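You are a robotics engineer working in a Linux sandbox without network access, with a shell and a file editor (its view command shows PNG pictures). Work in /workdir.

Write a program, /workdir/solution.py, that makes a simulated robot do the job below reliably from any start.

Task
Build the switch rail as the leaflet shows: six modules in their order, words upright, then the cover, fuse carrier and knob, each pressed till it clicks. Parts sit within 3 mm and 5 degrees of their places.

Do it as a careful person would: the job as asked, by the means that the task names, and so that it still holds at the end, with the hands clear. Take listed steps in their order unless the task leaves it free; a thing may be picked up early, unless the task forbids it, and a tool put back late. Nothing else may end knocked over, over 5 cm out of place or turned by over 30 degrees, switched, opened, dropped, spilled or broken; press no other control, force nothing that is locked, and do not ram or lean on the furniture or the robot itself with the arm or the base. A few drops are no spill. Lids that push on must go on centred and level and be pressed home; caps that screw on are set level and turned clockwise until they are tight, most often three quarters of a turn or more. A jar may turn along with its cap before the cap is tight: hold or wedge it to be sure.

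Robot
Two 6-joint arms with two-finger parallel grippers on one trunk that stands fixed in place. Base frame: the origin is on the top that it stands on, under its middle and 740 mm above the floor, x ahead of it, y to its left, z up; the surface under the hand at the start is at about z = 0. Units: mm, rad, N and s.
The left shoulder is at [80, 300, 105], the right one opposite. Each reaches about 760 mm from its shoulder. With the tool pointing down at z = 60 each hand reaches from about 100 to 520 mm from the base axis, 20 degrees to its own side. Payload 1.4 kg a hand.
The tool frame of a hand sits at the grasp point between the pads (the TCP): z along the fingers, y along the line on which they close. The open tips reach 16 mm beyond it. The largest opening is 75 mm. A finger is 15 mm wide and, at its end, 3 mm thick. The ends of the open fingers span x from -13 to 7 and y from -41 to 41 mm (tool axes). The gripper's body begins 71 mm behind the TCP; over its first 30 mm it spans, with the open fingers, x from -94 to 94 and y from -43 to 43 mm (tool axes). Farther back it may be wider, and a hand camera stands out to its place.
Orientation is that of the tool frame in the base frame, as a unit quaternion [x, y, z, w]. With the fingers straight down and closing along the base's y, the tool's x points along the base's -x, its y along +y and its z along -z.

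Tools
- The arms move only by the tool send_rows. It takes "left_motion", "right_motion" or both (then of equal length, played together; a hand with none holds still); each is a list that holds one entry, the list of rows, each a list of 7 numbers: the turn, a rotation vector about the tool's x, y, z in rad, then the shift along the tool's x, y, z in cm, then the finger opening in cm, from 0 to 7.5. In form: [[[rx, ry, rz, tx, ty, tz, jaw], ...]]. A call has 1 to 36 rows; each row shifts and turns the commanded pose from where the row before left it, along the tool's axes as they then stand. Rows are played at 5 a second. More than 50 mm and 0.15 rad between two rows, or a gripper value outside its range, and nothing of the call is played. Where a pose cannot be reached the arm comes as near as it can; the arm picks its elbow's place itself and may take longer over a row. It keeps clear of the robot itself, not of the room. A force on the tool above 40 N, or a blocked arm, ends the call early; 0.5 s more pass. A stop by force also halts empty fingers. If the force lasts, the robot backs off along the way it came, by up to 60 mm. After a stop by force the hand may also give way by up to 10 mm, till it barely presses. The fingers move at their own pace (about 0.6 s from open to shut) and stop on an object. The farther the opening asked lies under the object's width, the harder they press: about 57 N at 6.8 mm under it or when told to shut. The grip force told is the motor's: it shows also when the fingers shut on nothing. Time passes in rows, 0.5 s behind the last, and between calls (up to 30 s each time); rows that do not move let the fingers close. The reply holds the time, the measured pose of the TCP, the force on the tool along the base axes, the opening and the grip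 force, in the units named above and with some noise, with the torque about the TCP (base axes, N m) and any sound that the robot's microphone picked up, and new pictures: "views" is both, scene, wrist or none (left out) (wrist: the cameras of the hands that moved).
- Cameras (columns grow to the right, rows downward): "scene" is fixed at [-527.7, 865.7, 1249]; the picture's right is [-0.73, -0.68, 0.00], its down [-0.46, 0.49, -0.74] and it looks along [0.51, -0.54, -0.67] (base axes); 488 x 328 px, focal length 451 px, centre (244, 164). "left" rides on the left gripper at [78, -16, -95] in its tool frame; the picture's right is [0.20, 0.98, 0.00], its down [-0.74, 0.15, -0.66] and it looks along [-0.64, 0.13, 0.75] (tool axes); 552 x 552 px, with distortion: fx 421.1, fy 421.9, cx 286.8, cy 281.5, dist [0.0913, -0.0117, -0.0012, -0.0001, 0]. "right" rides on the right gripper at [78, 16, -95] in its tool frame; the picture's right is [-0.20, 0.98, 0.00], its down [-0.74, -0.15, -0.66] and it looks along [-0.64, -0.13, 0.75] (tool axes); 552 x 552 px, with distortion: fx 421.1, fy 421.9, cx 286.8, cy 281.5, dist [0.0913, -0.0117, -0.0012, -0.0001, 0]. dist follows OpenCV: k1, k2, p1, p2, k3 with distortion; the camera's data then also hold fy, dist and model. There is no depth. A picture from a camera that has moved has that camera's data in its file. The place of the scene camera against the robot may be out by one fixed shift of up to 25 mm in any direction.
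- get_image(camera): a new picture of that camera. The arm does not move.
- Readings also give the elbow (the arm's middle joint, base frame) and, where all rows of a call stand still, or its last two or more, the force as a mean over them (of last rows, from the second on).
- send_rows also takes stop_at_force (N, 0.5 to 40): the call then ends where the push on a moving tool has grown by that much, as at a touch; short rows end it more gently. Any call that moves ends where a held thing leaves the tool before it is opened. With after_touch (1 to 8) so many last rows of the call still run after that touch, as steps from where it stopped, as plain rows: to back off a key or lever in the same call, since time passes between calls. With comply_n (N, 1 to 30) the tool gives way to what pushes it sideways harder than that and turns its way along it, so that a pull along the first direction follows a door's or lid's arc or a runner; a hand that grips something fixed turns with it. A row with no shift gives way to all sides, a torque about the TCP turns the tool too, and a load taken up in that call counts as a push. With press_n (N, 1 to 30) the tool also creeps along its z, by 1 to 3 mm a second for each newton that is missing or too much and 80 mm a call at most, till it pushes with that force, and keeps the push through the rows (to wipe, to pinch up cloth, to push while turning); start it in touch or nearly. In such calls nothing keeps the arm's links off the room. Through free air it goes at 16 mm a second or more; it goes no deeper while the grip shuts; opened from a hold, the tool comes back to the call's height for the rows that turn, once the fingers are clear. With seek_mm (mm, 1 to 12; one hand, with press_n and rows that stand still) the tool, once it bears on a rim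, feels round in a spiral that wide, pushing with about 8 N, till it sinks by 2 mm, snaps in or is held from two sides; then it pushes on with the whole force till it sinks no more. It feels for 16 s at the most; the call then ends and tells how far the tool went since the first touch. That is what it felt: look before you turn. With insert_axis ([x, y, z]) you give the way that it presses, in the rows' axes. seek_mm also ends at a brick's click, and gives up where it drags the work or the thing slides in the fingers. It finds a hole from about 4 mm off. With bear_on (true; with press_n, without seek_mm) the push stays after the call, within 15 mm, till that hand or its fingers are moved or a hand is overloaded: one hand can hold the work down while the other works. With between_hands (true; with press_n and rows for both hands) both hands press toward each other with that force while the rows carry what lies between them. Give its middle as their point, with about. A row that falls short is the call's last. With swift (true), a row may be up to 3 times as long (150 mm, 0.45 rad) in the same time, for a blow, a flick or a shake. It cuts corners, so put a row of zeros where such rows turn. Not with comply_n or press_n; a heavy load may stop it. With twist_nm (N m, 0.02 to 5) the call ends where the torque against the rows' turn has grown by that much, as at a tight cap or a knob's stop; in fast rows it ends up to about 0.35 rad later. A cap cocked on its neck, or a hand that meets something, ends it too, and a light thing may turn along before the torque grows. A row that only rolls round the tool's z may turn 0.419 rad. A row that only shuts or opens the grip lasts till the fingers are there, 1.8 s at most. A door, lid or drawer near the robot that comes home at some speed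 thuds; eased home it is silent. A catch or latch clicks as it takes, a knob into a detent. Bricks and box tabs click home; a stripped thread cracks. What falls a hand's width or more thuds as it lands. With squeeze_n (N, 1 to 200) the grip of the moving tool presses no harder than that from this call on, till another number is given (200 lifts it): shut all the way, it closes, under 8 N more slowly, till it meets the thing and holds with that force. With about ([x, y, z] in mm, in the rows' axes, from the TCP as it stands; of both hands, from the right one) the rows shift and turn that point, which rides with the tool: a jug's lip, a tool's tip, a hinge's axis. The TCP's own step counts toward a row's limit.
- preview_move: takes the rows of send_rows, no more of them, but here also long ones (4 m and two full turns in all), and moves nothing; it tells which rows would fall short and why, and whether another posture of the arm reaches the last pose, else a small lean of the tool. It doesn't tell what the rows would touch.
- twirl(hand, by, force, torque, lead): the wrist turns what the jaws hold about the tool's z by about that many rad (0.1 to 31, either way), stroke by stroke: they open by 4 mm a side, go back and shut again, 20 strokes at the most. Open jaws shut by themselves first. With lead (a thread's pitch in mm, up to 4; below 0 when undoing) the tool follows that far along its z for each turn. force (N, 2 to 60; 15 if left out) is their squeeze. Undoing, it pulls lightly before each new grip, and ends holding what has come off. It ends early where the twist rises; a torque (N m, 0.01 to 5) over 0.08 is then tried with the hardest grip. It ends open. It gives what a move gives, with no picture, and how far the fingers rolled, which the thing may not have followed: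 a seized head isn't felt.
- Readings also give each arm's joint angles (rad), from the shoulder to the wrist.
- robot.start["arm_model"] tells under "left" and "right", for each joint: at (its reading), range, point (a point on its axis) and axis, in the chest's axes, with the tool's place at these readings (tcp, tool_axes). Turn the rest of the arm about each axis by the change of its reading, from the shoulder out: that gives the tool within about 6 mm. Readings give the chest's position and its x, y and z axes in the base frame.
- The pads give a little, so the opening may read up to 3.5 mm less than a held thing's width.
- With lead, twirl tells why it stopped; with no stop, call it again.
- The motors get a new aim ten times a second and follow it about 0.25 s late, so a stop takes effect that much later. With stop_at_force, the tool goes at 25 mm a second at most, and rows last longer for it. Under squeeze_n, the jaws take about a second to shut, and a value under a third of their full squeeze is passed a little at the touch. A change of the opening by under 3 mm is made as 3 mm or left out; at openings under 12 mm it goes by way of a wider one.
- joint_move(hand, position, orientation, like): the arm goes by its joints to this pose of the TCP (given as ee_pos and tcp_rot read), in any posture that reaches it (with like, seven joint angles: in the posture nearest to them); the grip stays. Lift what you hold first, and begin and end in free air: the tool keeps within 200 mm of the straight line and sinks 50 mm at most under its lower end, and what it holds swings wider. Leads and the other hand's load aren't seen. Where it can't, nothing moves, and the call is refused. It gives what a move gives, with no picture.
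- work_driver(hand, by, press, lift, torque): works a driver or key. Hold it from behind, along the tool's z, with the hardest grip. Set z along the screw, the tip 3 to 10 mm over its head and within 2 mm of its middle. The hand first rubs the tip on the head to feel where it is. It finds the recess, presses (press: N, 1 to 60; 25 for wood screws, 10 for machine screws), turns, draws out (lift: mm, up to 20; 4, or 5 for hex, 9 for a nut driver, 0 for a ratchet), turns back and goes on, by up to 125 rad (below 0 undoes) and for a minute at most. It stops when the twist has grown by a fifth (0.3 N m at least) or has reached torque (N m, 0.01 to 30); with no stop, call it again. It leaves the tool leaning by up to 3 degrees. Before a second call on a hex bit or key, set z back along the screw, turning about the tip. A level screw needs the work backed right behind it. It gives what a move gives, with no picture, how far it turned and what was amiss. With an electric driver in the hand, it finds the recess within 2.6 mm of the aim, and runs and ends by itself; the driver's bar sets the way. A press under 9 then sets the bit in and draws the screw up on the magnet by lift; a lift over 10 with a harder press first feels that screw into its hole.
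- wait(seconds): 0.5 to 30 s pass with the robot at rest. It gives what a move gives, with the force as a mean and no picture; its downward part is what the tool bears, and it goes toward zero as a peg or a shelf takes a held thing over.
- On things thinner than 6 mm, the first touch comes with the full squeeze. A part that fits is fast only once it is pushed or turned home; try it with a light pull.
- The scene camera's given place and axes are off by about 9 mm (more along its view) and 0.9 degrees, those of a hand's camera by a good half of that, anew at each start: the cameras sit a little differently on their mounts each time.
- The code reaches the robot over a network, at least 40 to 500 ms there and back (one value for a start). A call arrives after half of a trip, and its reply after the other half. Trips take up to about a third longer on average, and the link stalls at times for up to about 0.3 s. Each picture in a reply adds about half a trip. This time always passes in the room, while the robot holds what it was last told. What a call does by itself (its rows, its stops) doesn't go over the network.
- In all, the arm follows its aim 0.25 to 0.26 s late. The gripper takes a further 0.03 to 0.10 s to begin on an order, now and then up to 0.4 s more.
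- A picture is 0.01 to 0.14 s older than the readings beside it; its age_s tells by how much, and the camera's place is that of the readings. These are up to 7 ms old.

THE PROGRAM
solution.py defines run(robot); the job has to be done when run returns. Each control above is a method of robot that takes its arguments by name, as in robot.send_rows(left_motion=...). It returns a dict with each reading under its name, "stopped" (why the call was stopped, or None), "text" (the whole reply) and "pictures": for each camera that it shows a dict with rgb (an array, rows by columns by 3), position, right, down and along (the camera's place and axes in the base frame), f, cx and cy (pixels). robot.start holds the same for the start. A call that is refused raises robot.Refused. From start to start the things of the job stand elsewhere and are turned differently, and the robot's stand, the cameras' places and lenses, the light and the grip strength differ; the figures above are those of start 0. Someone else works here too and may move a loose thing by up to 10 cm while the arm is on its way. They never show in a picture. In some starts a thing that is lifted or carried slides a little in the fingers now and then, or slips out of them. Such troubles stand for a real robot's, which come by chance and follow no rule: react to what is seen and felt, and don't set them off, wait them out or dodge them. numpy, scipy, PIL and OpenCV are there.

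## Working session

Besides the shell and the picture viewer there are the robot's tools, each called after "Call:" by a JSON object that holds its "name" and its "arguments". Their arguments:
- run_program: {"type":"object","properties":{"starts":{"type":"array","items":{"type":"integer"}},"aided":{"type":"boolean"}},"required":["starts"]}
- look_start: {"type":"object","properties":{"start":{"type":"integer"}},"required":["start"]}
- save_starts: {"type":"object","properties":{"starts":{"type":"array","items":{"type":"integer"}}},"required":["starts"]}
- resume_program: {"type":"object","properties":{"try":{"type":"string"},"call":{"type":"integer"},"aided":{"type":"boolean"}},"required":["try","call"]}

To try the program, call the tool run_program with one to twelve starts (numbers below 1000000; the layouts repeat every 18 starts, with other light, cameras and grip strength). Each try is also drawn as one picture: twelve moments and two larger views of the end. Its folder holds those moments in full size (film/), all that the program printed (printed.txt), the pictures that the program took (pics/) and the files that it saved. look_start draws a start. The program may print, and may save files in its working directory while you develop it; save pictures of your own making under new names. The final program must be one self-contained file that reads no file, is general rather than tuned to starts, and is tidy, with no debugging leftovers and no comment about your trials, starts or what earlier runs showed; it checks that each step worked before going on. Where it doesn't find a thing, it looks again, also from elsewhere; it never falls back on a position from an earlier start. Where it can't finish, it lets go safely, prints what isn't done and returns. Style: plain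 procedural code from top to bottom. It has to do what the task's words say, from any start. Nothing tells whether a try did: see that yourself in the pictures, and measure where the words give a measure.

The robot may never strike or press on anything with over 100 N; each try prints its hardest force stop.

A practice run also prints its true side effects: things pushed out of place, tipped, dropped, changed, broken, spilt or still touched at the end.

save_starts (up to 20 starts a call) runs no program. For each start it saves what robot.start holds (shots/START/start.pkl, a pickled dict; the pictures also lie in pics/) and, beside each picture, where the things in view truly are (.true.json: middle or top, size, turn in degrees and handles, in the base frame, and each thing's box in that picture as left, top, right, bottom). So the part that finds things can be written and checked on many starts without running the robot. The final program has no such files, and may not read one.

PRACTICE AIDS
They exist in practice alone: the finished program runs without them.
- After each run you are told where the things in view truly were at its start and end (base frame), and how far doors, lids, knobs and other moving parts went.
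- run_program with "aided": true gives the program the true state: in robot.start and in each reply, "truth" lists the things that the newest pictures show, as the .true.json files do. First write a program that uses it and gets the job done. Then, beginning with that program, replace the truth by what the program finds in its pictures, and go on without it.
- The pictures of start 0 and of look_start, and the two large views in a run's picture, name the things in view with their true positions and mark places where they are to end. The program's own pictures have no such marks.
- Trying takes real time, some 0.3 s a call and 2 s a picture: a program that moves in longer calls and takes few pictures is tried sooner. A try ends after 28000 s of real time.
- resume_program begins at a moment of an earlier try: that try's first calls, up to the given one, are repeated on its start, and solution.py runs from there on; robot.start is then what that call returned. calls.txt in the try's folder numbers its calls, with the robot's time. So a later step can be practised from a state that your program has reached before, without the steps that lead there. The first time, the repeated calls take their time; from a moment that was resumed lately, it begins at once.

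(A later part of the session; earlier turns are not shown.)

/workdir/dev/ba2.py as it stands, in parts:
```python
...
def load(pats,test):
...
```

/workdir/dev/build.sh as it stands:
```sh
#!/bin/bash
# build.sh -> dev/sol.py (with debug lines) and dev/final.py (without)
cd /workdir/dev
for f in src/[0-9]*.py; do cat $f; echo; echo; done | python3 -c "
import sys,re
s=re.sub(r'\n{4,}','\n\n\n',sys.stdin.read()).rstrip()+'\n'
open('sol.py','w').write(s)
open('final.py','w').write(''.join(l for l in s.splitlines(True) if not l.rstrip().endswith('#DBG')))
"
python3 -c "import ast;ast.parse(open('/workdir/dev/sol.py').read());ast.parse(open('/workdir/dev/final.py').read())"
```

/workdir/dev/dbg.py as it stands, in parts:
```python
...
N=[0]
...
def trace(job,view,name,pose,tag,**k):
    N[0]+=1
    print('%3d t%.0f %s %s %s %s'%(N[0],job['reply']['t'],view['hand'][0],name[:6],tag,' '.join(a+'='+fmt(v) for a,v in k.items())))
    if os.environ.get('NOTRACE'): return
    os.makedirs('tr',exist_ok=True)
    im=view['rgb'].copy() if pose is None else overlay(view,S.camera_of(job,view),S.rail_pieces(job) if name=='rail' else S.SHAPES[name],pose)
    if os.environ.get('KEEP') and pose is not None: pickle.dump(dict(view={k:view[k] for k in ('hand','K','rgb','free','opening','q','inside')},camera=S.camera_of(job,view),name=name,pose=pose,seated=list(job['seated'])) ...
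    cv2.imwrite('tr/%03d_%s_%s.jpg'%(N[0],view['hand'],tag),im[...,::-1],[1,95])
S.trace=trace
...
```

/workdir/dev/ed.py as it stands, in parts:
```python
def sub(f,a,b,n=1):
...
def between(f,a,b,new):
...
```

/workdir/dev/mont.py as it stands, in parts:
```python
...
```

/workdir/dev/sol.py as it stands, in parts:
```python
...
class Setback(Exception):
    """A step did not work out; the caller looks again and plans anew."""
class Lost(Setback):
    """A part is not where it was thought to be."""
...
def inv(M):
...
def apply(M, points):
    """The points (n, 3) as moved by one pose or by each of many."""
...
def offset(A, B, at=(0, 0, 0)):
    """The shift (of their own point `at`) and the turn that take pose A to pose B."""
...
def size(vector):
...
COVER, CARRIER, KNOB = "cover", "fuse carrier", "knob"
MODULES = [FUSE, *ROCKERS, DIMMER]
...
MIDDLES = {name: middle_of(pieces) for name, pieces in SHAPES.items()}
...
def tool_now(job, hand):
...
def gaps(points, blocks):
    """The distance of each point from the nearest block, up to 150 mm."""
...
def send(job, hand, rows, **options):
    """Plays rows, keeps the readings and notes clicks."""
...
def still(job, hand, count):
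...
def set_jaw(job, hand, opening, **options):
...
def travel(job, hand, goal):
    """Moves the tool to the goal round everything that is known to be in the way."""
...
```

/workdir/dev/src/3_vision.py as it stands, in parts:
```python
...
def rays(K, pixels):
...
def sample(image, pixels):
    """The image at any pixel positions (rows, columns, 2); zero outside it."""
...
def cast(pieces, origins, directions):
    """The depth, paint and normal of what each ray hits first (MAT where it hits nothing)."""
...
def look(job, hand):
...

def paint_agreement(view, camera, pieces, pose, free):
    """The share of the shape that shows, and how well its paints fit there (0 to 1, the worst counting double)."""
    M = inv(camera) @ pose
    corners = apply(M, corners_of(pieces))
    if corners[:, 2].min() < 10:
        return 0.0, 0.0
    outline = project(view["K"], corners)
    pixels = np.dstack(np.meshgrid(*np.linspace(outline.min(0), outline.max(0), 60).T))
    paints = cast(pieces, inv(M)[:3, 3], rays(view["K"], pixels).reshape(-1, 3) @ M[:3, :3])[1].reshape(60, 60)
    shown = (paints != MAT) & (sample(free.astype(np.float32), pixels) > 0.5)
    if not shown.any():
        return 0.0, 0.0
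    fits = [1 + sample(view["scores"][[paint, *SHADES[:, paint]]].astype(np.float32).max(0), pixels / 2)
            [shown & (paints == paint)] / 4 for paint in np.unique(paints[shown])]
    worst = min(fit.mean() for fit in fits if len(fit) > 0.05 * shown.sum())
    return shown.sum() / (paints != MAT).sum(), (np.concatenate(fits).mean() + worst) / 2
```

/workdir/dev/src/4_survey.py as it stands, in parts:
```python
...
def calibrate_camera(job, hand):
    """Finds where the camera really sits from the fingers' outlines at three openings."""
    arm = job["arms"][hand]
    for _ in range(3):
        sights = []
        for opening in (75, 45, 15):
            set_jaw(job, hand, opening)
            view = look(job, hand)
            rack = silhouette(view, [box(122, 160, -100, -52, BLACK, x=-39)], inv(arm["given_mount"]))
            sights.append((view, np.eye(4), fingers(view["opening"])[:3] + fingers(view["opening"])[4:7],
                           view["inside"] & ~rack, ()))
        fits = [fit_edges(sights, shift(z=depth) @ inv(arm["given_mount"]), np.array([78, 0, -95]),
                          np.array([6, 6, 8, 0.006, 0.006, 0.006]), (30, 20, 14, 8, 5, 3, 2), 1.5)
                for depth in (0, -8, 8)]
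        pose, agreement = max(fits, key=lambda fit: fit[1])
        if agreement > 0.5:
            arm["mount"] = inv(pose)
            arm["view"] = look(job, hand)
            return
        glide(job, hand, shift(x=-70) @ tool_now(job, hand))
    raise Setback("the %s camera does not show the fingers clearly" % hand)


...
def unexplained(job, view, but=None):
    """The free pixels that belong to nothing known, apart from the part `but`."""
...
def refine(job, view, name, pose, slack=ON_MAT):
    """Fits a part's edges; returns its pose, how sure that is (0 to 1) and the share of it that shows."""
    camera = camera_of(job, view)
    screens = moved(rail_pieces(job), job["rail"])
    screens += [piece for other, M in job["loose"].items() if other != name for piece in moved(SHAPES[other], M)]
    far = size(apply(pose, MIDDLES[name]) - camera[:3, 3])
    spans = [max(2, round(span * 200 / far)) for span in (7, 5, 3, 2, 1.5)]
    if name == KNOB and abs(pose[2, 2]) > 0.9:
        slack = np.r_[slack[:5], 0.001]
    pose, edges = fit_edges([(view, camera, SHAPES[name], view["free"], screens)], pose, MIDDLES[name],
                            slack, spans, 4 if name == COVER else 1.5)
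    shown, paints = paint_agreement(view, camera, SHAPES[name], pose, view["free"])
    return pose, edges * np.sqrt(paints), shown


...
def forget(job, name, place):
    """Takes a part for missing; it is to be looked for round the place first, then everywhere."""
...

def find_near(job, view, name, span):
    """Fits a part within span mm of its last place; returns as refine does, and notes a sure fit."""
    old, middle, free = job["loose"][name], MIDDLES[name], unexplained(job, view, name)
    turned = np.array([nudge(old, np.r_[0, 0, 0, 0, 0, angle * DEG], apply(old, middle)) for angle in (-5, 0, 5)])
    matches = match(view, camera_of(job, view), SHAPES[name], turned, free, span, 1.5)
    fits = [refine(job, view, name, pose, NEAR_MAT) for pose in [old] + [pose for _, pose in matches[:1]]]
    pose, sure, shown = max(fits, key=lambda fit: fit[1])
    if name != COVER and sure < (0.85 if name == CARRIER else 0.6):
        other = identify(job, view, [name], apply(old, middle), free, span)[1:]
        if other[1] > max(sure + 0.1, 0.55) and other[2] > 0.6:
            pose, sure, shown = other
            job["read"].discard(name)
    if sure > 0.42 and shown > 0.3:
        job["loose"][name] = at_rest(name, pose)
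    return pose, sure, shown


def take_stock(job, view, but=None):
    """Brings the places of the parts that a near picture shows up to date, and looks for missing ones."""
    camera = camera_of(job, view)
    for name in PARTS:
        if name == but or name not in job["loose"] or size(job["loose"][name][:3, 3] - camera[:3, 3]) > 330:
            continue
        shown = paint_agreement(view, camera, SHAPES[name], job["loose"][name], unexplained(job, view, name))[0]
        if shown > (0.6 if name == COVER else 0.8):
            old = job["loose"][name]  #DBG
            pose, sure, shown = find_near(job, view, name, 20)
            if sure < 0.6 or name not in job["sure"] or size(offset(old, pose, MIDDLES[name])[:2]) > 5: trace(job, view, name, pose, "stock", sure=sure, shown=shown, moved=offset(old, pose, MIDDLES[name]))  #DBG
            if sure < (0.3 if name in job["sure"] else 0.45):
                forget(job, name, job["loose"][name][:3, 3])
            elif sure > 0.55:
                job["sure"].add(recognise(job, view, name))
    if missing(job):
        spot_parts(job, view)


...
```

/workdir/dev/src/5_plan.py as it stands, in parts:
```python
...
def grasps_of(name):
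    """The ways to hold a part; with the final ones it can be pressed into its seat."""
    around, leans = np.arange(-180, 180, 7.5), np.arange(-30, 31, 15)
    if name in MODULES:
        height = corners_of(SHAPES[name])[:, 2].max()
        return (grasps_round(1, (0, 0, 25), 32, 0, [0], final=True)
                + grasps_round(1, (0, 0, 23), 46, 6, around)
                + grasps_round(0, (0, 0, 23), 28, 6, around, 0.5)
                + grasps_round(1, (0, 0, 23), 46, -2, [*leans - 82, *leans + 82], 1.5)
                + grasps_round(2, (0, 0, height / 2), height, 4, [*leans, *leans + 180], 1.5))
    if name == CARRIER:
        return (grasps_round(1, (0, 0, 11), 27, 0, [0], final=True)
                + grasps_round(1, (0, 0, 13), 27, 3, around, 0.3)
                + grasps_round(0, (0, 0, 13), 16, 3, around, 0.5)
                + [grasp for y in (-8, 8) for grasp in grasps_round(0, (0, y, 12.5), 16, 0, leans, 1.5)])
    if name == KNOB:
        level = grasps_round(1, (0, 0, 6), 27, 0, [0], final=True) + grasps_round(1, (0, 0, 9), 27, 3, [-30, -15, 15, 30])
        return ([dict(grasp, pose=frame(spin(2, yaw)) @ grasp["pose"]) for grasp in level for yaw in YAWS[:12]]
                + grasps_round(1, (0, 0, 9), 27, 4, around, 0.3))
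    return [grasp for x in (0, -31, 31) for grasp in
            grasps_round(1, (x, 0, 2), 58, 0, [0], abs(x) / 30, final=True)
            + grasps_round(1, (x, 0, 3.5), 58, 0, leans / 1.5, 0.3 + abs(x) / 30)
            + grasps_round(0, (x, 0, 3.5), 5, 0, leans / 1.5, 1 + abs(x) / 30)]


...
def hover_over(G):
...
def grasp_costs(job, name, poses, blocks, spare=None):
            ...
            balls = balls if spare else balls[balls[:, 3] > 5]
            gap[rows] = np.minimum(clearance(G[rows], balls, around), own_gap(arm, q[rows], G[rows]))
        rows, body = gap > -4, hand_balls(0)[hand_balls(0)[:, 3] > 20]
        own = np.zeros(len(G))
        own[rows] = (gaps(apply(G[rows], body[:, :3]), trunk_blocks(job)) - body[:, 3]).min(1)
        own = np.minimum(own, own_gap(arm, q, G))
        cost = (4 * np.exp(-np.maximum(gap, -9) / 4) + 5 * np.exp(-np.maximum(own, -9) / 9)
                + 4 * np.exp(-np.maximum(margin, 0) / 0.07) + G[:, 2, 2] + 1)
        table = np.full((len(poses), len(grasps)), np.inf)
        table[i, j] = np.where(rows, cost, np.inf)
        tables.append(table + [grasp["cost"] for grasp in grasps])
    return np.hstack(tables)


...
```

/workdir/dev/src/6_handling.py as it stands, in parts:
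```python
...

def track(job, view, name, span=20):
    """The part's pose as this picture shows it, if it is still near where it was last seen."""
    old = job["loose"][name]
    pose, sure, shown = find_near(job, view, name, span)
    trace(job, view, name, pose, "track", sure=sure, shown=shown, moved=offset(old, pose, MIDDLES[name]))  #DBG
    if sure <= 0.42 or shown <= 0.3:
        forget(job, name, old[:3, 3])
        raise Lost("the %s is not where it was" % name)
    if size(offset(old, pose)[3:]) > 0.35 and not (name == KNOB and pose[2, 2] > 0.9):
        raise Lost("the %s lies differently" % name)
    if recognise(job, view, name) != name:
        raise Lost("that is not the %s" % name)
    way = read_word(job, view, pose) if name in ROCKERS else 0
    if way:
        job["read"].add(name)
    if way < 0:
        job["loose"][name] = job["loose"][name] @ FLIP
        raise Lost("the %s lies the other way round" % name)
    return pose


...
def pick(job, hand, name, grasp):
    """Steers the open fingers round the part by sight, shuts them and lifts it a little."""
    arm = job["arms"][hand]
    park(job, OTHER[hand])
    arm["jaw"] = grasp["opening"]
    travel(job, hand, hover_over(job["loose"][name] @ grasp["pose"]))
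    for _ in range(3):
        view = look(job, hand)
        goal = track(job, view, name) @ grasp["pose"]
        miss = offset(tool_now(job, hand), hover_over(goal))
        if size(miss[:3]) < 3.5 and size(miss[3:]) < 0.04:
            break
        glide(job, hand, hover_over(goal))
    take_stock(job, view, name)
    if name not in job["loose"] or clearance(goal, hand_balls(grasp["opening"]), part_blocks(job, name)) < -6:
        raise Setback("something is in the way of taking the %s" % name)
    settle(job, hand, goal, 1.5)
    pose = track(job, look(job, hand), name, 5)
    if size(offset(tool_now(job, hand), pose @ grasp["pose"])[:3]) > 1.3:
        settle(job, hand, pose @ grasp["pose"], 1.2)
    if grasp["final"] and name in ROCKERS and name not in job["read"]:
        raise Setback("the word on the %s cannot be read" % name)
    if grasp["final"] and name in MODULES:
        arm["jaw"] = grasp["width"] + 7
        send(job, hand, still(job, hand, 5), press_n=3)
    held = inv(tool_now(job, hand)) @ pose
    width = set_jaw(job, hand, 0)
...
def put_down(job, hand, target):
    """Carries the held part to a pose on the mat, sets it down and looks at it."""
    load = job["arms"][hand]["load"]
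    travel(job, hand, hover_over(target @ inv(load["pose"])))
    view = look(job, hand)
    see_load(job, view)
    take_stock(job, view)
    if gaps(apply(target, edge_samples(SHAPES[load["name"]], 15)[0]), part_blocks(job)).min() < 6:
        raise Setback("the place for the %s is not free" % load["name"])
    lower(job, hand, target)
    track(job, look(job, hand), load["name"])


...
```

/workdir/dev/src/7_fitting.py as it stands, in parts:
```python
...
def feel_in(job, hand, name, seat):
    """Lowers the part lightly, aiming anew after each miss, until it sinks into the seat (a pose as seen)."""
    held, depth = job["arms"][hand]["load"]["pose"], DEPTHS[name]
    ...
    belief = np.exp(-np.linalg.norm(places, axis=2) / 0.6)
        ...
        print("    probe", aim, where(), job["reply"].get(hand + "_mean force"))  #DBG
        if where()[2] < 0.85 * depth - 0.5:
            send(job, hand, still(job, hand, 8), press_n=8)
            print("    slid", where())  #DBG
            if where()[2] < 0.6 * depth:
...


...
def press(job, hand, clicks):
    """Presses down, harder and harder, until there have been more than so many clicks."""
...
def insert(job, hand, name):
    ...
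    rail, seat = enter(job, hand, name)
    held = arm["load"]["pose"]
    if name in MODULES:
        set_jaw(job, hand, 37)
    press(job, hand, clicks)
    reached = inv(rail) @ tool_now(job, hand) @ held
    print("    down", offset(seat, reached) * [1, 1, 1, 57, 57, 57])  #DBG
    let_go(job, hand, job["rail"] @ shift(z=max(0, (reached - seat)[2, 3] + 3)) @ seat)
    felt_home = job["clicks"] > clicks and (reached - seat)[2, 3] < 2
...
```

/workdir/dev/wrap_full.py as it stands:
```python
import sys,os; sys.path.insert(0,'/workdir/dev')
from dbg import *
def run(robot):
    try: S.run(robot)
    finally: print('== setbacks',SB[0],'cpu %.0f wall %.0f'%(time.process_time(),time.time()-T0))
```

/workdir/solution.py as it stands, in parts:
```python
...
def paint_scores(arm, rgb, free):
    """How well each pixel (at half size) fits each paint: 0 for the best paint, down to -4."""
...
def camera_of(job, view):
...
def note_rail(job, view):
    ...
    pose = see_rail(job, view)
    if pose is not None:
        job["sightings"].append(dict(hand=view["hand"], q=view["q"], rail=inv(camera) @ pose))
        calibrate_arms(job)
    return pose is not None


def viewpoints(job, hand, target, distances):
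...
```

```bash
cd /workdir/dev && python3 - <<'E'
s=open('dbg.py').read()
old=s[s.index("    if os.environ.get('KEEP') and pose"):s.index("    cv2.imwrite('tr/%03d_%s_%s.jpg'")]
new='''    if pose is not None:
        slim={k:v for k,v in job.items() if k not in('robot','reply','arms','failures')}
        slim['reply']={k:v for k,v in job['reply'].items() if k!='pictures'}
        slim['arms']={h:dict(a,view=None) for h,a in job['arms'].items()}
        pickle.dump(dict(job=slim,view={k:view[k] for k in ('hand','K','rgb','free','opening','q','inside')},camera=S.camera_of(job,view),name=name,pose=pose,seated=list(job['seated']),tag=tag,info=k),open('tr/%03d.pkl'%N[0],'wb'))
'''
s=s.replace(old,new)
s+='''
def replay(run,n):
    """job, view, name, pose of a trace"""
    d=pickle.load(open('/workdir/runs/%s/tr/%03d.pkl'%(run,n),'rb')); job,view=d['job'],d['view']
    roots=16*np.sqrt(cv2.GaussianBlur(view['rgb'].astype(np.float32),(0,0),0.6)+4)
    tones=roots@np.float32([[1/3,-0.75,0.8],[1/3,1.5,0],[1/3,-0.75,-0.8]]); tones[...,1:]=cv2.GaussianBlur(tones[...,1:],(0,0),0.6)
    view['tones']=tones; view['scores']=S.paint_scores(job['arms'][view['hand']],view['rgb'],view['free'])
    return job,view,d['name'],d['pose'],d
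'''
open('dbg.py','w').write(s)
E
cat zoom.py; cat crop.py; cp wrap_full.py ../solution.py; grep -B3 -A6 "^ 83 " ../runs/027_start29/log.txt | cut -c1-170;  grep -B3 -A6 "^ 94 " ../runs/027_start24/log.txt | cut -c1-170; python3 mont.py v/a.png 2 1 ../runs/027_start29/tr/083*.jpg ../runs/027_start24/tr/094*.jpg
```

```text
from dbg import *
import sys,glob
# zoom.py cols scale half pkl.. : zoomed overlay (flipped) around the traced part; append :r for raw
cols,sc,half=int(sys.argv[1]),int(sys.argv[2]),int(sys.argv[3]); ims=[]
for f in sys.argv[4:]:
    raw=f.endswith(':r'); o=pickle.load(open(f.split(':')[0],'rb')); v=o['view']
    pcs=S.rail_pieces(dict(seated=o['seated'])) if o['name']=='rail' else S.SHAPES[o['name']]
    im=cv2.resize(v['rgb'],None,fx=sc,fy=sc,interpolation=cv2.INTER_CUBIC)
    im=(255*(im/255.)**.7).astype(np.uint8)
    if not raw:
        P,D=S.edge_samples(pcs,.8); idx,px,*_=S.visible_edges(v,pcs,S.inv(o['camera'])@o['pose'],P,D,v['free'],0)
        for u in px: cv2.circle(im,tuple(np.round((u+.5)*sc-.5).astype(int)),1,(255,0,255),-1)
    c=S.project(v['K'],S.apply(S.inv(o['camera'])@o['pose'],S.middle_of(pcs))) if o['name'] not in('rail',S.COVER) else np.array([287,270])
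    c=np.clip(c.astype(int),half,552-half)
    im=im[(c[1]-half)*sc:(c[1]+half)*sc,(c[0]-half)*sc:(c[0]+half)*sc][::-1,::-1,::-1].copy()
    cv2.putText(im,f.split('/')[-1],(4,14),0,0.5,(0,255,255),1); ims.append(im)
while len(ims)%cols: ims.append(ims[0]*0)
cv2.imwrite('/workdir/dev/v/a.png',np.vstack([np.hstack(ims[i:i+cols]) for i in range(0,len(ims),cols)]))
import sys,cv2,numpy as np,os
# crop.py cols scale half files.. : centre crop (around the fingertips) of flipped hand pictures -> dev/v/a.png
cols,sc,half=int(sys.argv[1]),float(sys.argv[2]),int(sys.argv[3]); ims=[]
for f in sys.argv[4:]:
    im=cv2.imread(f); im=im[max(0,245-half):245+half,max(0,287-half):287+half][::-1,::-1].copy()
    im=cv2.resize(im,None,fx=sc,fy=sc,interpolation=cv2.INTER_CUBIC if sc>1 else cv2.INTER_AREA)
    cv2.putText(im,os.path.basename(f)[:-4],(4,14),0,0.5,(0,255,255),1); ims.append(im)
while len(ims)%cols: ims.append(ims[0]*0)
cv2.imwrite('/workdir/dev/v/a.png',np.vstack([np.hstack(ims[i:i+cols]) for i in range(0,len(ims),cols)]))
PLAN green washer module right 46 60 tilt 45 [ 383.52 -163.32] -> (array([ 380., -180.]), np.float64(1.0)) c0.5
 81 t580 r green  track sure=0.67 shown=1.00 moved=[-2.8 -1.0 -4.8 -0.8 0.3 -0.3]
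 82 t582 r green  track sure=0.61 shown=1.00 moved=[0.5 -0.0 -4.9 -0.8 0.4 -0.1]
 83 t587 r green  track sure=0.32 shown=1.00 moved=[-0.3 0.2 -0.5 -0.0 0.1 0.2]
Trying again: the green washer module is not where it was.
checkpoint sb2 t 586.9 cpu 90 wall 486
 84 t595 r green  spot sure=0.85 shown=1.00 at=[379.6 -166.9 9.9] label=green washer module
 85 t598 r green  stock sure=0.78 shown=1.00 moved=[1.3 1.2 -3.1 -0.6 0.4 -0.2]
PLAN green washer module right 46 60 tilt 37 [ 380.99 -165.65] -> (array([ 380., -180.]), np.float64(1.0)) c0.2
 86 t603 r green  track sure=0.88 shown=1.00 moved=[0.4 -1.0 -3.7 -0.3 0.3 -0.3]
PLAN yellow hood module right 38.3 52.3 tilt 17 [366.06   7.15] -> (array([ 339.91, -221.67]), np.float64(0.0)) c1.9
 92 t625 r yellow track sure=0.65 shown=1.00 moved=[0.2 0.0 1.8 -0.3 0.3 -0.1]
 93 t627 r yellow track sure=0.59 shown=1.00 moved=[0.8 -0.7 2.1 -0.2 0.3 -0.1]
 94 t632 r yellow track sure=0.30 shown=1.00 moved=[-0.4 0.5 0.9 0.1 0.1 0.7]
Trying again: the yellow hood module is not where it was.
checkpoint sb2 t 631.8 cpu 88 wall 517
 95 t640 r yellow spot sure=0.88 shown=1.00 at=[366.0 7.9 11.6] label=yellow hood module
 96 t651 r yellow spot sure=0.87 shown=1.00 at=[365.6 7.8 11.6] label=yellow hood module
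 97 t663 r yellow spot sure=0.92 shown=1.00 at=[365.9 7.2 11.2] label=yellow hood module
 98 t666 r yellow stock sure=0.85 shown=1.00 moved=[1.0 -0.4 1.0 -0.2 0.2 0.0]
```

View /workdir/dev/v/a.png

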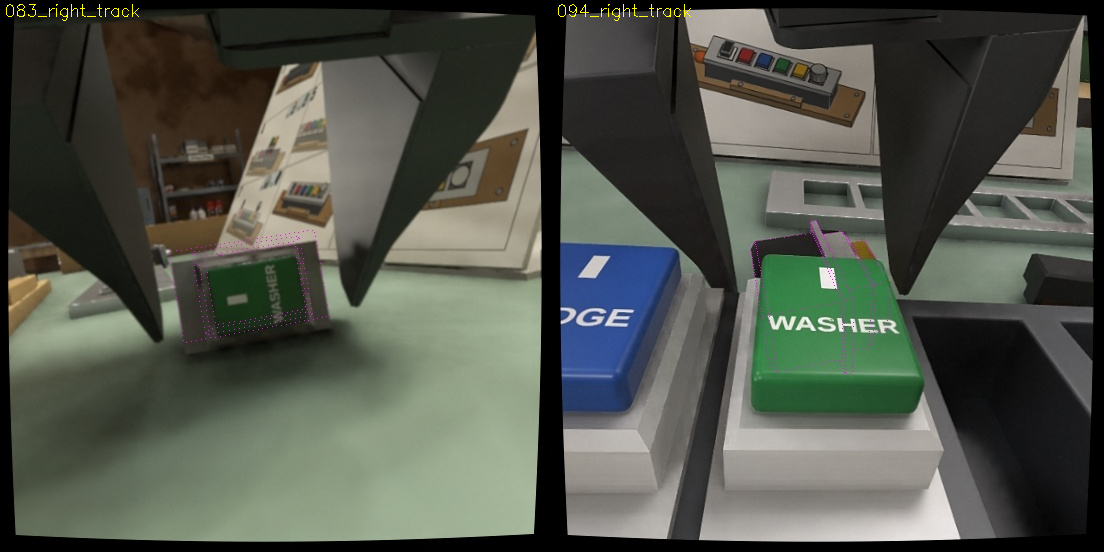

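```bash
cd /workdir/dev && awk '/PLAN fuse carrier/{f=1} /checkpoint c7/{f=0} f' ../runs/027_start29/log.txt | grep -v "stock\|as much as" | cut -c1-190 | tail -52; echo; awk '/PLAN fuse carrier/{f=1} /checkpoint c7/{f=0} f' ../runs/027_start24/log.txt | grep -v "stock\|as much as" | cut -c1-190 | tail -16
```

```text
    put [-0.74  0.16 -2.08  0.02 -0.05  0.04] [1.0, -0.4, 1.9]
147 t932 l fuse c track sure=0.96 shown=1.00 moved=[1.2 2.1 -0.9 -0.2 -0.2 0.3]
PLAN fuse carrier left 27 41 tilt 0 [380.45 122.22] -> seat c0.0
148 t937 l fuse c track sure=0.93 shown=1.00 moved=[-0.9 0.6 -1.6 -0.0 -0.1 -0.2]
149 t938 l fuse c track sure=0.97 shown=1.00 moved=[-0.2 -1.3 -1.3 -0.0 -0.0 -0.2]
150 t941 l fuse c track sure=0.97 shown=1.00 moved=[0.1 0.0 -1.5 -0.1 0.4 0.0]
    closed 25.8 [-0.06  0.07 -0.32 -0.05  0.24  0.05]
151 t949 l fuse c load edges=0.95 e0=0.95 e1=0.89 paints=0.97 moved=[-0.4 0.0 -0.2 -0.0 -0.0 0.0] w=25.80
152 t951 l fuse c steady edges=0.92 moved=[-0.0 -0.0 -0.0 -0.0 -0.0 0.0] w=25.80
153 t951 l rail rail ag=0.84 moved=[0.1 -0.6 -0.4 -0.3 0.6 -0.4] part=[0.9 -1.7 39.3 -0.1 1.2 -179.7]
154 t953 l fuse c steady edges=0.74 moved=[-0.0 -0.0 -0.0 0.0 -0.0 -0.0] w=25.80
155 t953 l rail rail ag=0.82 moved=[0.4 -0.6 -0.7 -0.3 0.8 -0.2] part=[-0.4 1.3 14.1 0.2 -0.5 179.9]
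    probe [0. 0.] [0.42 0.26 7.49] [0.25, -0.84, 4.81]
    probe [-0.25 -0.25] [0.64 0.72 6.48] [0.07, -0.44, 4.22]
    probe [-0.25 -0.25] [ 0.55 -0.33  7.69] [-0.03, -0.35, 3.33]
    probe [-0.5  -0.25] [0.32 0.12 7.39] [0.12, -0.9, 4.43]
    probe [-0.75 -0.25] [-0.16  0.75  7.27] [-0.03, -0.03, 3.96]
    probe [-0.75 -0.5 ] [0.92 0.03 7.4 ] [0.35, -1.34, 4.45]
156 t987 l fuse c load edges=0.98 e0=0.98 e1=0.86 paints=0.98 moved=[-0.1 0.0 0.1 -0.0 -0.0 0.0] w=25.80
157 t989 l fuse c steady edges=0.92 moved=[-0.0 -0.0 0.0 -0.0 -0.0 0.0] w=25.80
158 t989 l rail rail ag=0.87 moved=[0.2 -0.4 -0.5 -0.2 0.5 -0.4] part=[0.1 0.7 39.8 0.8 0.4 -179.3]
159 t991 l fuse c steady edges=0.73 moved=[0.0 -0.0 0.0 -0.0 -0.0 0.0] w=25.80
160 t991 l rail rail ag=0.82 moved=[-0.2 -1.0 -0.3 -0.3 0.7 -0.4] part=[-1.0 0.6 12.1 -0.2 -0.3 -179.8]
    probe [0. 0.] [0.09 0.17 6.86] [0.25, -0.58, 3.95]
    probe [-0.25 -0.25] [ 0.57 -0.31  6.57] [0.02, -0.5, 4.04]
    probe [-0.75  0.  ] [-0.31  0.73  6.55] [0.54, -0.75, 3.56]
    probe [-0.75 -0.5 ] [0.48 0.46 6.35] [0.76, -1.33, 3.95]
    probe [-0.75 -0.5 ] [ 0.41 -0.87  6.37] [-0.68, 0.16, 3.83]
    probe [-1.  -0.5] [-0.01  0.    6.55] [0.79, -0.81, 3.71]
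161 t1025 l fuse c load edges=0.99 e0=0.99 e1=0.84 paints=0.96 moved=[0.0 0.0 0.1 0.0 0.0 -0.0] w=25.80
162 t1027 l fuse c steady edges=0.93 moved=[-0.0 -0.0 -0.0 -0.0 0.0 0.0] w=25.80
163 t1027 l rail rail ag=0.85 moved=[-0.2 -0.4 -0.4 -0.2 0.7 -0.4] part=[-0.6 -0.2 38.1 0.2 0.3 -179.7]
164 t1029 l fuse c steady edges=0.65 moved=[-0.0 0.0 -0.0 0.0 0.0 -0.0] w=25.80
165 t1029 l rail rail ag=0.82 moved=[-0.0 -1.2 -0.5 -0.2 0.6 -0.3] part=[-1.7 -0.9 13.1 0.2 0.2 -179.7]
    probe [0. 0.] [0.2  0.28 6.6 ] [0.19, -0.62, 3.85]
    probe [-0.25 -0.25] [-0.03 -0.14  7.39] [0.35, -0.7, 3.12]
    probe [-0.75 -0.25] [0.3  0.48 6.59] [-0.36, -0.34, 3.88]
    probe [-0.75 -0.5 ] [ 0.58 -0.34  7.3 ] [-0.06, -0.62, 3.63]
    probe [-1.   -0.25] [ 0.21 -0.63  7.1 ] [0.0, -0.69, 3.56]
    probe [-1.    0.25] [-1.75  0.18  8.19] [0.25, -0.8, 4.86]
166 t1063 l fuse c load edges=0.85 e0=0.85 e1=0.86 paints=0.96 moved=[0.2 0.0 0.0 -0.0 0.0 0.0] w=25.80
167 t1065 l fuse c steady edges=0.85 moved=[0.0 -0.0 -0.0 -0.0 0.0 0.0] w=25.80
168 t1065 l rail rail ag=0.86 moved=[-0.2 -0.7 -0.4 -0.3 0.6 -0.3] part=[0.7 0.7 38.9 0.1 0.3 -179.9]
169 t1067 l fuse c steady edges=0.49 moved=[-0.0 -0.0 -0.0 0.0 0.0 -0.0] w=25.80
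170 t1067 l rail rail ag=0.83 moved=[-0.2 -1.4 -0.3 -0.1 0.7 -0.4] part=[-1.5 -0.9 15.0 -0.1 -0.2 180.0]
    probe [0. 0.] [0.   0.44 6.15] [0.31, -0.39, 3.7]
    slid [0.26 0.16 4.75]
    t1078 snap  [0.0, -1.0, 18.7]
    pressed 20 [252.4   88.68  70.12] [0.0, -1.0, 18.7]
    down [-1.15 -0.24 -1.26  0.1  -0.05 -0.05]
171 t1080 l rail rail ag=0.80 moved=[-0.1 -0.8 0.3 -0.3 0.6 -0.3] part=[0.6 -0.1 -0.6 0.3 0.2 179.9]
172 t1080 l fuse c seat edges=0.85 off=[0.0 -0.1 0.4 0.0 0.0 -0.0]

151 t995 l fuse c track sure=0.96 shown=1.00 moved=[2.1 -4.8 2.9 -0.1 0.2 -0.0]
152 t997 l fuse c track sure=0.97 shown=1.00 moved=[0.7 0.4 2.9 0.2 -0.0 0.1]
153 t1001 l fuse c track sure=1.00 shown=1.00 moved=[-0.3 -0.1 2.5 -0.4 0.4 -0.2]
    closed 25.8 [ 0.2  -0.08 -0.58  0.14  0.09 -0.23]
154 t1014 l fuse c load edges=1.00 e0=1.00 e1=0.83 paints=0.95 moved=[0.5 0.1 0.3 0.0 -0.0 -0.0] w=25.80
155 t1016 l fuse c steady edges=1.00 moved=[-0.0 0.0 -0.0 -0.0 -0.0 0.0] w=25.80
156 t1016 l rail rail ag=0.83 moved=[-0.6 -0.2 -0.7 -0.5 0.8 -0.2] part=[-0.8 -0.1 39.3 -0.8 0.9 -179.8]
157 t1019 l fuse c steady edges=0.68 moved=[0.0 0.0 0.0 -0.0 -0.0 0.0] w=25.80
158 t1019 l rail rail ag=0.84 moved=[-0.2 -0.5 -0.5 -0.6 0.6 0.1] part=[-1.7 -1.5 12.0 0.5 0.6 179.7]
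    probe [0. 0.] [-0.63 -0.55  5.04] [0.31, -0.91, 3.33]
    slid [-0.51 -0.66  3.94]
    t1030 snap  [0.3, -3.3, 22.0]
    pressed 20 [303.04  86.59  68.28] [0.3, -3.3, 22.0]
    down [ 0.53  0.61 -2.97  0.48 -0.4  -0.15]
159 t1034 l rail rail ag=0.82 moved=[-0.5 -0.0 -0.2 -0.6 0.7 -0.0] part=[0.4 0.3 -0.3 0.1 0.3 -179.9]
160 t1034 l fuse c seat edges=0.83 off=[-0.0 0.1 -0.5 -0.0 -0.1 -0.0]
```

```bash
cd /workdir/runs; head -3 028_start38/calls.txt; ls 028_start38/film; grep -h " snap " */log.txt | awk -F'[][]' '{print $2}' | awk -F, '{printf "%s ",$3}'; echo; grep -h "pushed\|pressed 30" */log.txt | head
```

```text
1 1.3 s send_rows
2 1.6 s get_image
3 3.5 s send_rows
00_0s.png
01_25s.png
02_69s.png
03_113s.png
04_156s.png
05_266s.png
06_340s.png
07_477s.png
08_593s.png
09_741s.png
10_1034s.png
11_1118s.png
 19.5  30.4  20.8  21.0  21.0  20.2  18.2  22.0  19.5  22.1  20.1  21.3  20.3  21.5  19.6  19.7  18.7  20.5 
    pressed 30 [300.7   59.2   53.98] [0.7, -4.5, 30.4]
```

```bash
cd /workdir/dev && python3 - <<'E'
from ed import *
sub('src/3_vision.py','''def paint_agreement(view, camera, pieces, pose, free):''','''def paint_agreement(view, camera, pieces, pose, free, screens=()):''')
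sub('src/3_vision.py','''    paints = cast(pieces, inv(M)[:3, 3], rays(view["K"], pixels).reshape(-1, 3) @ M[:3, :3])[1].reshape(60, 60)
    shown = (paints != MAT) & (sample(free.astype(np.float32), pixels) > 0.5)
''','''    beams = rays(view["K"], pixels).reshape(-1, 3)
    depth, paints, _ = cast(pieces, inv(M)[:3, 3], beams @ M[:3, :3])
    in_front = depth < cast(screens, camera[:3, 3], beams @ camera[:3, :3].T)[0] + 1
    paints = paints.reshape(60, 60)
    shown = in_front.reshape(60, 60) & (sample(free.astype(np.float32), pixels) > 0.5)
''')
sub('src/4_survey.py','''SHAPES[name], pose, view["free"])
    return pose, edges * np.sqrt(paints), shown''','''SHAPES[name], pose, view["free"], screens)
    return pose, edges * np.sqrt(paints), shown''')
sub('src/4_survey.py','''def find_near(job, view, name, span):
    """Fits a part within span mm of its last place; returns as refine does, and notes a sure fit."""
    old, middle, free = job["loose"][name], MIDDLES[name], unexplained(job, view, name)''','''def find_near(job, view, name, old, span):
    """Fits a part within span mm of an old pose; returns as refine does, and notes a sure fit."""
    middle, free = MIDDLES[name], unexplained(job, view, name)''')
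sub('src/4_survey.py','find_near(job, view, name, 20)','find_near(job, view, name, job["loose"][name], 20)')
between('src/6_handling.py','def track(','    if size(offset(old, pose)[3:]) > 0.35','''def track(job, view, name, old, span=20):
    """The part's pose as this picture shows it, if it is still near its old one."""
    pose, sure, shown = find_near(job, view, name, old, span)
    trace(job, view, name, pose, "track", sure=sure, shown=shown, moved=offset(old, pose, MIDDLES[name]))  #DBG
    if shown <= 0.3:
        job["sure"].discard(name)
        raise Setback("the %s is hidden from this side" % name)
    if sure <= 0.42:
        forget(job, name, old[:3, 3])
        raise Lost("the %s is not where it was" % name)
''')
sub('src/6_handling.py','''    travel(job, hand, hover_over(job["loose"][name] @ grasp["pose"]))
    for _ in range(3):
        view = look(job, hand)
        goal = track(job, view, name) @ grasp["pose"]
''','''    pose = job["loose"][name]
    travel(job, hand, hover_over(pose @ grasp["pose"]))
    for _ in range(3):
        view = look(job, hand)
        pose = track(job, view, name, pose)
        goal = pose @ grasp["pose"]
''')
sub('src/6_handling.py','''    pose = track(job, look(job, hand), name, 5)
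''','''    view = look(job, hand)
    if refine(job, view, name, pose)[2] > 0.4:
        pose = track(job, view, name, pose, 5)
''')
sub('src/6_handling.py','''    track(job, look(job, hand), load["name"])''','''    track(job, look(job, hand), load["name"], job["loose"][load["name"]])''')
sub('src/5_plan.py','''        table = np.full((len(poses), len(grasps)), np.inf)
''','''        if spare:
            eyes = apply(hover_over(G), arm["mount"][:3, 3])
            sight = G[:, :3, 3] + (eyes - G[:, :3, 3]) * np.linspace(0.15, 0.7, 8)[:, None, None]
            cost += 2 * (gaps(sight, blocks).min(0) < 0)
        table = np.full((len(poses), len(grasps)), np.inf)
''')
sub('src/7_fitting.py','''        if where()[2] < 0.85 * depth - 0.5:
            send(job, hand, still(job, hand, 8), press_n=8)
''','''        if where()[2] < (depth + 0.3 if name == CARRIER else 0.85 * depth - 0.5):
            send(job, hand, still(job, hand, 8), press_n=12 if name == CARRIER else 8)
''')
sub('src/7_fitting.py','''    held = arm["load"]["pose"]
    if name in MODULES:
        set_jaw(job, hand, 37)
    press(job, hand, clicks)
    reached = inv(rail) @ tool_now(job, hand) @ held
    print("    down", offset(seat, reached) * [1, 1, 1, 57, 57, 57])  #DBG
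''','''    if name in MODULES:
        set_jaw(job, hand, 37)
    press(job, hand, clicks)
    reached = inv(rail) @ tool_now(job, hand) @ arm["load"]["pose"]
    print("    down", offset(seat, reached) * [1, 1, 1, 57, 57, 57])  #DBG
    if job["clicks"] == clicks and name not in MODULES:
        raise Setback("the %s does not click" % name)
''')
E
./build.sh; cat ed.py; grep -n "def pick" -A12 src/6_handling.py | head -5
```

```text
def sub(f,a,b,n=1):
    f='/workdir/dev/src/'+f
    s=open(f).read(); assert s.count(a)>=1,(f,a); open(f,'w').write(s.replace(a,b) if n==0 else s.replace(a,b,n))
def between(f,a,b,new):
    f='/workdir/dev/src/'+f
    s=open(f).read(); i=s.index(a); j=len(s) if b is None else s.index(b,i); open(f,'w').write(s[:i]+new+s[j:])
89:def pick(job, hand, name, grasp):
90-    """Steers the open fingers round the part by sight, shuts them and lifts it a little."""
91-    arm = job["arms"][hand]
92-    park(job, OTHER[hand])
93-    arm["jaw"] = grasp["opening"]Traceback (most recent call last):
  File "<stdin>", line 2, in <module>
  File "/workdir/dev/ed.py", line 3, in sub
    s=open(f).read(); assert s.count(a)>=1,(f,a); open(f,'w').write(s.replace(a,b) if n==0 else s.replace(a,b,n))
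      ~~~~^^^
FileNotFoundError: [Errno 2] No such file or directory: '/workdir/dev/src/src/3_vision.py'
```

Call:
{"name": "run_program", "arguments": {"starts": [36,37,40,44,45,46]}}

```text
start 36: the program ran to its end; ended at 1128 s after 598 calls; force stops 0; side effects: none; picture: runs/029_start36/film.png
truly, at the start (base frame, mm): white fuse module middle [456.0, -266.0, 17.0], turned 50.0 degrees; red oven module middle [450.0, -163.0, 14.0], turned 17.0 degrees; blue fridge module middle [260.0, 226.0, 14.0], turned 5.0 degrees; green washer module middle [211.0, -106.0, 14.0], turned -11.0 degrees; yellow hood module middle [244.0, 155.0, 14.0], turned -127.0 degrees; grey dimmer module middle [376.0, 211.0, 14.0], turned 47.0 degrees; switch rail cover middle [379.0, 11.0, 4.0], turned -92.0 degrees; black fuse carrier middle [465.0, -365.0, 10.0], turned 142.0 degrees; dimmer knob middle [204.0, -45.0, 9.0], turned 8.0 degrees; rail housing carton middle [515.0, 360.0, 30.0], turned -92.0 degrees; switch rail leaflet middle [613.0, -86.0, 133.0], turned -88.0 degrees; rail module carton middle [515.0, -640.0, 30.0], turned -88.0 degrees
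truly, at the end (base frame, mm): white fuse module middle [300.0, -63.0, 37.0], turned 90.0 degrees; red oven module middle [300.0, -94.0, 40.0], turned -90.0 degrees; blue fridge module middle [300.0, -124.0, 40.0], turned -90.0 degrees; green washer module middle [300.0, -155.0, 40.0], turned -90.0 degrees; yellow hood module middle [300.0, -186.0, 40.0], turned -89.0 degrees; switch rail cover middle [300.0, -140.0, 48.0], turned 90.0 degrees; black fuse carrier middle [300.0, -63.0, 55.0], turned -90.0 degrees; dimmer knob middle [300.0, -218.0, 62.0], turned -7.0 degrees; rail housing carton middle [515.0, 360.0, 30.0], turned -92.0 degrees; rail module carton middle [515.0, -640.0, 30.0], turned -88.0 degrees
All nine parts are fitted.
== setbacks 9 cpu 195 wall 1099

start 37: the program crashed; ended at 650 s after 280 calls; force stops 0; side effects: none; picture: runs/029_start37/film.png
truly, at the start (base frame, mm): red oven module middle [339.0, -268.0, 14.0], turned 97.0 degrees; blue fridge module middle [378.0, 190.0, 14.0], turned -49.0 degrees; green washer module middle [271.0, -337.0, 14.0], turned -115.0 degrees; yellow hood module middle [319.0, 55.0, 14.0], turned -169.0 degrees; grey dimmer module middle [187.0, 20.0, 14.0], turned -99.0 degrees; switch rail cover middle [343.0, -113.0, 4.0], turned -86.0 degrees; black fuse carrier middle [159.0, -64.0, 10.0], turned 84.0 degrees; dimmer knob middle [240.0, 182.0, 9.0], turned -106.0 degrees; rail module carton middle [465.0, -490.0, 30.0], turned -88.0 degrees; switch rail leaflet middle [551.0, -121.0, 133.0], turned -97.0 degrees; rail housing carton middle [465.0, 510.0, 30.0], turned -92.0 degrees
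truly, at the end (base frame, mm): white fuse module middle [250.0, 88.0, 37.0], turned -90.0 degrees; red oven module middle [250.0, 57.0, 40.0], turned -90.0 degrees; blue fridge module middle [344.0, 225.0, 20.0], turned 131.0 degrees; green washer module middle [271.0, -337.0, 14.0], turned -115.0 degrees; yellow hood module middle [319.0, 55.0, 14.0], turned -169.0 degrees; grey dimmer module middle [187.0, 20.0, 14.0], turned -99.0 degrees; switch rail cover middle [343.0, -113.0, 4.0], turned -86.0 degrees; black fuse carrier middle [159.0, -64.0, 10.0], turned 84.0 degrees; dimmer knob middle [240.0, 182.0, 9.0], turned -106.0 degrees; rail module carton middle [465.0, -490.0, 30.0], turned -88.0 degrees; rail housing carton middle [465.0, 510.0, 30.0], turned -92.0 degrees
== setbacks 12 cpu 107 wall 605
Traceback (most recent call last):
  File "/workdir/dev/sol.py", line 1775, in fit_part
    hand, grasp, target = plan(job, name)
                          ~~~~^^^^^^^^^^^
  File "/workdir/dev/sol.py", line 1450, in plan
    raise Setback("no way to take the %s where it lies" % name)
sol.Setback: no way to take the blue fridge module where it lies

During handling of the above exception, another exception occurred:

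Traceback (most recent call last):
  File "solution.py", line 4, in run
    try: S.run(robot)
         ~~~~~^^^^^^^
  File "/workdir/dev/sol.py", line 1814, in run
    fit_part(job, name)
    ~~~~~~~~^^^^^^^^^^^
  File "/workdir/dev/sol.py", line 1787, in fit_part
    on_setback(job, why)  #DBG
    ~~~~~~~~~~^^^^^^^^^^
  File "/workdir/dev/dbg.py", line 62, in on_setback
    if SB[0]>=int(os.environ.get('MAXSB',12)): raise RuntimeError('too many setbacks')
                                               ^^^^^^^^^^^^^^^^^^^^^^^^^^^^^^^^^^^^^^^
RuntimeError: too many setbacks

start 40: the program crashed; ended at 1114 s after 569 calls; force stops 0; side effects: none; picture: runs/029_start40/film.png
truly, at the start (base frame, mm): white fuse module middle [170.0, -84.0, 17.0], turned -179.0 degrees; red oven module middle [265.0, -336.0, 14.0], turned -35.0 degrees; blue fridge module middle [345.0, -228.0, 14.0], turned 83.0 degrees; green washer module middle [338.0, -346.0, 14.0], turned -4.0 degrees; yellow hood module middle [242.0, 218.0, 14.0], turned -112.0 degrees; grey dimmer module middle [351.0, 107.0, 14.0], turned -96.0 degrees; switch rail cover middle [428.0, -300.0, 4.0], turned -90.0 degrees; black fuse carrier middle [147.0, -219.0, 10.0], turned -138.0 degrees; dimmer knob middle [51.0, 144.0, 9.0], turned -6.0 degrees; rail housing carton middle [465.0, 410.0, 30.0], turned -92.0 degrees; switch rail leaflet middle [574.0, -90.0, 133.0], turned -90.0 degrees; rail module carton middle [465.0, -590.0, 30.0], turned -88.0 degrees
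truly, at the end (base frame, mm): white fuse module middle [250.0, -13.0, 37.0], turned -90.0 degrees; red oven module middle [250.0, -44.0, 40.0], turned -90.0 degrees; blue fridge module middle [250.0, -75.0, 40.0], turned -90.0 degrees; green washer module middle [250.0, -106.0, 40.0], turned -90.0 degrees; yellow hood module middle [250.0, -137.0, 40.0], turned -90.0 degrees; grey dimmer module middle [250.0, -168.0, 43.0], turned 90.0 degrees; switch rail cover middle [428.0, -300.0, 4.0], turned -90.0 degrees; black fuse carrier middle [147.0, -219.0, 10.0], turned -138.0 degrees; dimmer knob middle [51.0, 144.0, 9.0], turned -6.0 degrees; switch rail leaflet middle [574.0, -90.0, 133.0], turned -90.0 degrees; rail housing carton middle [465.0, 410.0, 30.0], turned -92.0 degrees; rail module carton middle [465.0, -590.0, 30.0], turned -88.0 degrees
== setbacks 12 cpu 144 wall 988
Traceback (most recent call last):
  File "/workdir/dev/sol.py", line 1777, in fit_part
    pick(job, hand, name, grasp)
    ~~~~^^^^^^^^^^^^^^^^^^^^^^^^
  File "/workdir/dev/sol.py", line 1562, in pick
    pose = track(job, look(job, hand), name, 5)
  File "/workdir/dev/sol.py", line 1485, in track
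    raise Lost("the %s is not where it was" % name)
sol.Lost: the cover is not where it was

During handling of the above exception, another exception occurred:

Traceback (most recent call last):
  File "solution.py", line 4, in run
    try: S.run(robot)
         ~~~~~^^^^^^^
  File "/workdir/dev/sol.py", line 1814, in run
    fit_part(job, name)
    ~~~~~~~~^^^^^^^^^^^
  File "/workdir/dev/sol.py", line 1787, in fit_part
    on_setback(job, why)  #DBG
    ~~~~~~~~~~^^^^^^^^^^
  File "/workdir/dev/dbg.py", line 62, in on_setback
    if SB[0]>=int(os.environ.get('MAXSB',12)): raise RuntimeError('too many setbacks')
                                               ^^^^^^^^^^^^^^^^^^^^^^^^^^^^^^^^^^^^^^^
RuntimeError: too many setbacks

start 44: the program ran to its end; ended at 1301 s after 671 calls; force stops 0; side effects: none; picture: runs/029_start44/film.png
truly, at the start (base frame, mm): white fuse module middle [464.0, -266.0, 17.0], turned 96.0 degrees; red oven module middle [192.0, -40.0, 14.0], turned 158.0 degrees; blue fridge module middle [137.0, 196.0, 14.0], turned 60.0 degrees; green washer module middle [390.0, -216.0, 14.0], turned 140.0 degrees; yellow hood module middle [419.0, 198.0, 14.0], turned 156.0 degrees; grey dimmer module middle [478.0, 35.0, 14.0], turned 133.0 degrees; switch rail cover middle [371.0, -17.0, 4.0], turned 91.0 degrees; black fuse carrier middle [141.0, -392.0, 10.0], turned -14.0 degrees; dimmer knob middle [239.0, 77.0, 9.0], turned -51.0 degrees; rail housing carton middle [515.0, 460.0, 30.0], turned -92.0 degrees; rail module carton middle [515.0, -540.0, 30.0], turned -88.0 degrees; switch rail leaflet middle [624.0, -40.0, 133.0], turned -90.0 degrees
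truly, at the end (base frame, mm): white fuse module middle [300.0, 38.0, 37.0], turned 90.0 degrees; red oven module middle [300.0, 6.0, 40.0], turned -90.0 degrees; blue fridge module middle [300.0, -25.0, 40.0], turned -90.0 degrees; green washer module middle [300.0, -56.0, 40.0], turned -90.0 degrees; yellow hood module middle [300.0, -87.0, 40.0], turned -89.0 degrees; grey dimmer module middle [300.0, -118.0, 43.0], turned 90.0 degrees; switch rail cover middle [300.0, -40.0, 48.0], turned 90.0 degrees; black fuse carrier middle [300.0, 38.0, 55.0], turned -90.0 degrees; dimmer knob middle [300.0, -118.0, 62.0], turned 69.0 degrees; rail housing carton middle [515.0, 460.0, 30.0], turned -92.0 degrees; rail module carton middle [515.0, -540.0, 30.0], turned -88.0 degrees
==  carton [27.2 14.1 -0.5]
All nine parts are fitted.
== setbacks 7 cpu 150 wall 1164

start 45: the program ran to its end; ended at 1077 s after 488 calls; force stops 0; side effects: none; picture: runs/029_start45/film.png
truly, at the start (base frame, mm): white fuse module middle [165.0, -173.0, 17.0], turned -96.0 degrees; red oven module middle [288.0, -293.0, 14.0], turned -74.0 degrees; blue fridge module middle [309.0, 343.0, 14.0], turned 73.0 degrees; green washer module middle [366.0, -189.0, 14.0], turned 107.0 degrees; yellow hood module middle [347.0, 242.0, 14.0], turned -16.0 degrees; grey dimmer module middle [241.0, -113.0, 14.0], turned 151.0 degrees; switch rail cover middle [406.0, 46.0, 4.0], turned -93.0 degrees; black fuse carrier middle [157.0, -34.0, 10.0], turned 70.0 degrees; dimmer knob middle [303.0, 126.0, 9.0], turned 57.0 degrees; rail housing carton middle [515.0, 460.0, 30.0], turned -92.0 degrees; rail module carton middle [515.0, -540.0, 30.0], turned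 -88.0 degrees; switch rail leaflet middle [608.0, -49.0, 133.0], turned -93.0 degrees
truly, at the end (base frame, mm): white fuse module middle [300.0, 38.0, 36.0], turned -90.0 degrees; red oven module middle [300.0, 7.0, 40.0], turned -90.0 degrees; blue fridge module middle [300.0, -24.0, 40.0], turned -90.0 degrees; green washer module middle [300.0, -56.0, 40.0], turned -89.0 degrees; yellow hood module middle [300.0, -86.0, 40.0], turned -90.0 degrees; grey dimmer module middle [300.0, -117.0, 43.0], turned -90.0 degrees; switch rail cover middle [300.0, -40.0, 48.0], turned -90.0 degrees; black fuse carrier middle [300.0, 38.0, 55.0], turned 90.0 degrees; dimmer knob middle [300.0, -117.0, 62.0], turned -178.0 degrees; rail module carton middle [515.0, -540.0, 30.0], turned -88.0 degrees; rail housing carton middle [515.0, 460.0, 30.0], turned -92.0 degrees
All nine parts are fitted.
== setbacks 0 cpu 121 wall 992

start 46: the program ran to its end; ended at 1120 s after 576 calls; force stops 0; side effects: none; picture: runs/029_start46/film.png
truly, at the start (base frame, mm): white fuse module middle [234.0, -344.0, 17.0], turned 11.0 degrees; red oven module middle [152.0, -441.0, 14.0], turned -121.0 degrees; blue fridge module middle [448.0, 141.0, 14.0], turned 169.0 degrees; green washer module middle [287.0, -261.0, 14.0], turned 180.0 degrees; yellow hood module middle [288.0, 254.0, 14.0], turned -7.0 degrees; grey dimmer module middle [132.0, 164.0, 14.0], turned 68.0 degrees; switch rail cover middle [358.0, -27.0, 4.0], turned -78.0 degrees; black fuse carrier middle [195.0, -57.0, 10.0], turned -39.0 degrees; dimmer knob middle [153.0, 44.0, 9.0], turned 120.0 degrees; rail housing carton middle [465.0, 410.0, 30.0], turned -92.0 degrees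; switch rail leaflet middle [553.0, -157.0, 133.0], turned -87.0 degrees; rail module carton middle [465.0, -590.0, 30.0], turned -88.0 degrees
truly, at the end (base frame, mm): red oven module middle [250.0, -44.0, 40.0], turned -90.0 degrees; blue fridge module middle [250.0, -75.0, 40.0], turned -90.0 degrees; grey dimmer module middle [250.0, -168.0, 43.0], turned -90.0 degrees; switch rail cover middle [250.0, -90.0, 48.0], turned -90.0 degrees; black fuse carrier middle [250.0, -13.0, 55.0], turned 90.0 degrees; rail housing carton middle [465.0, 410.0, 30.0], turned -92.0 degrees; rail module carton middle [465.0, -590.0, 30.0], turned -88.0 degrees; switch rail leaflet middle [553.0, -157.0, 133.0], turned -87.0 degrees
All nine parts are fitted.
== setbacks 3 cpu 140 wall 1048
```

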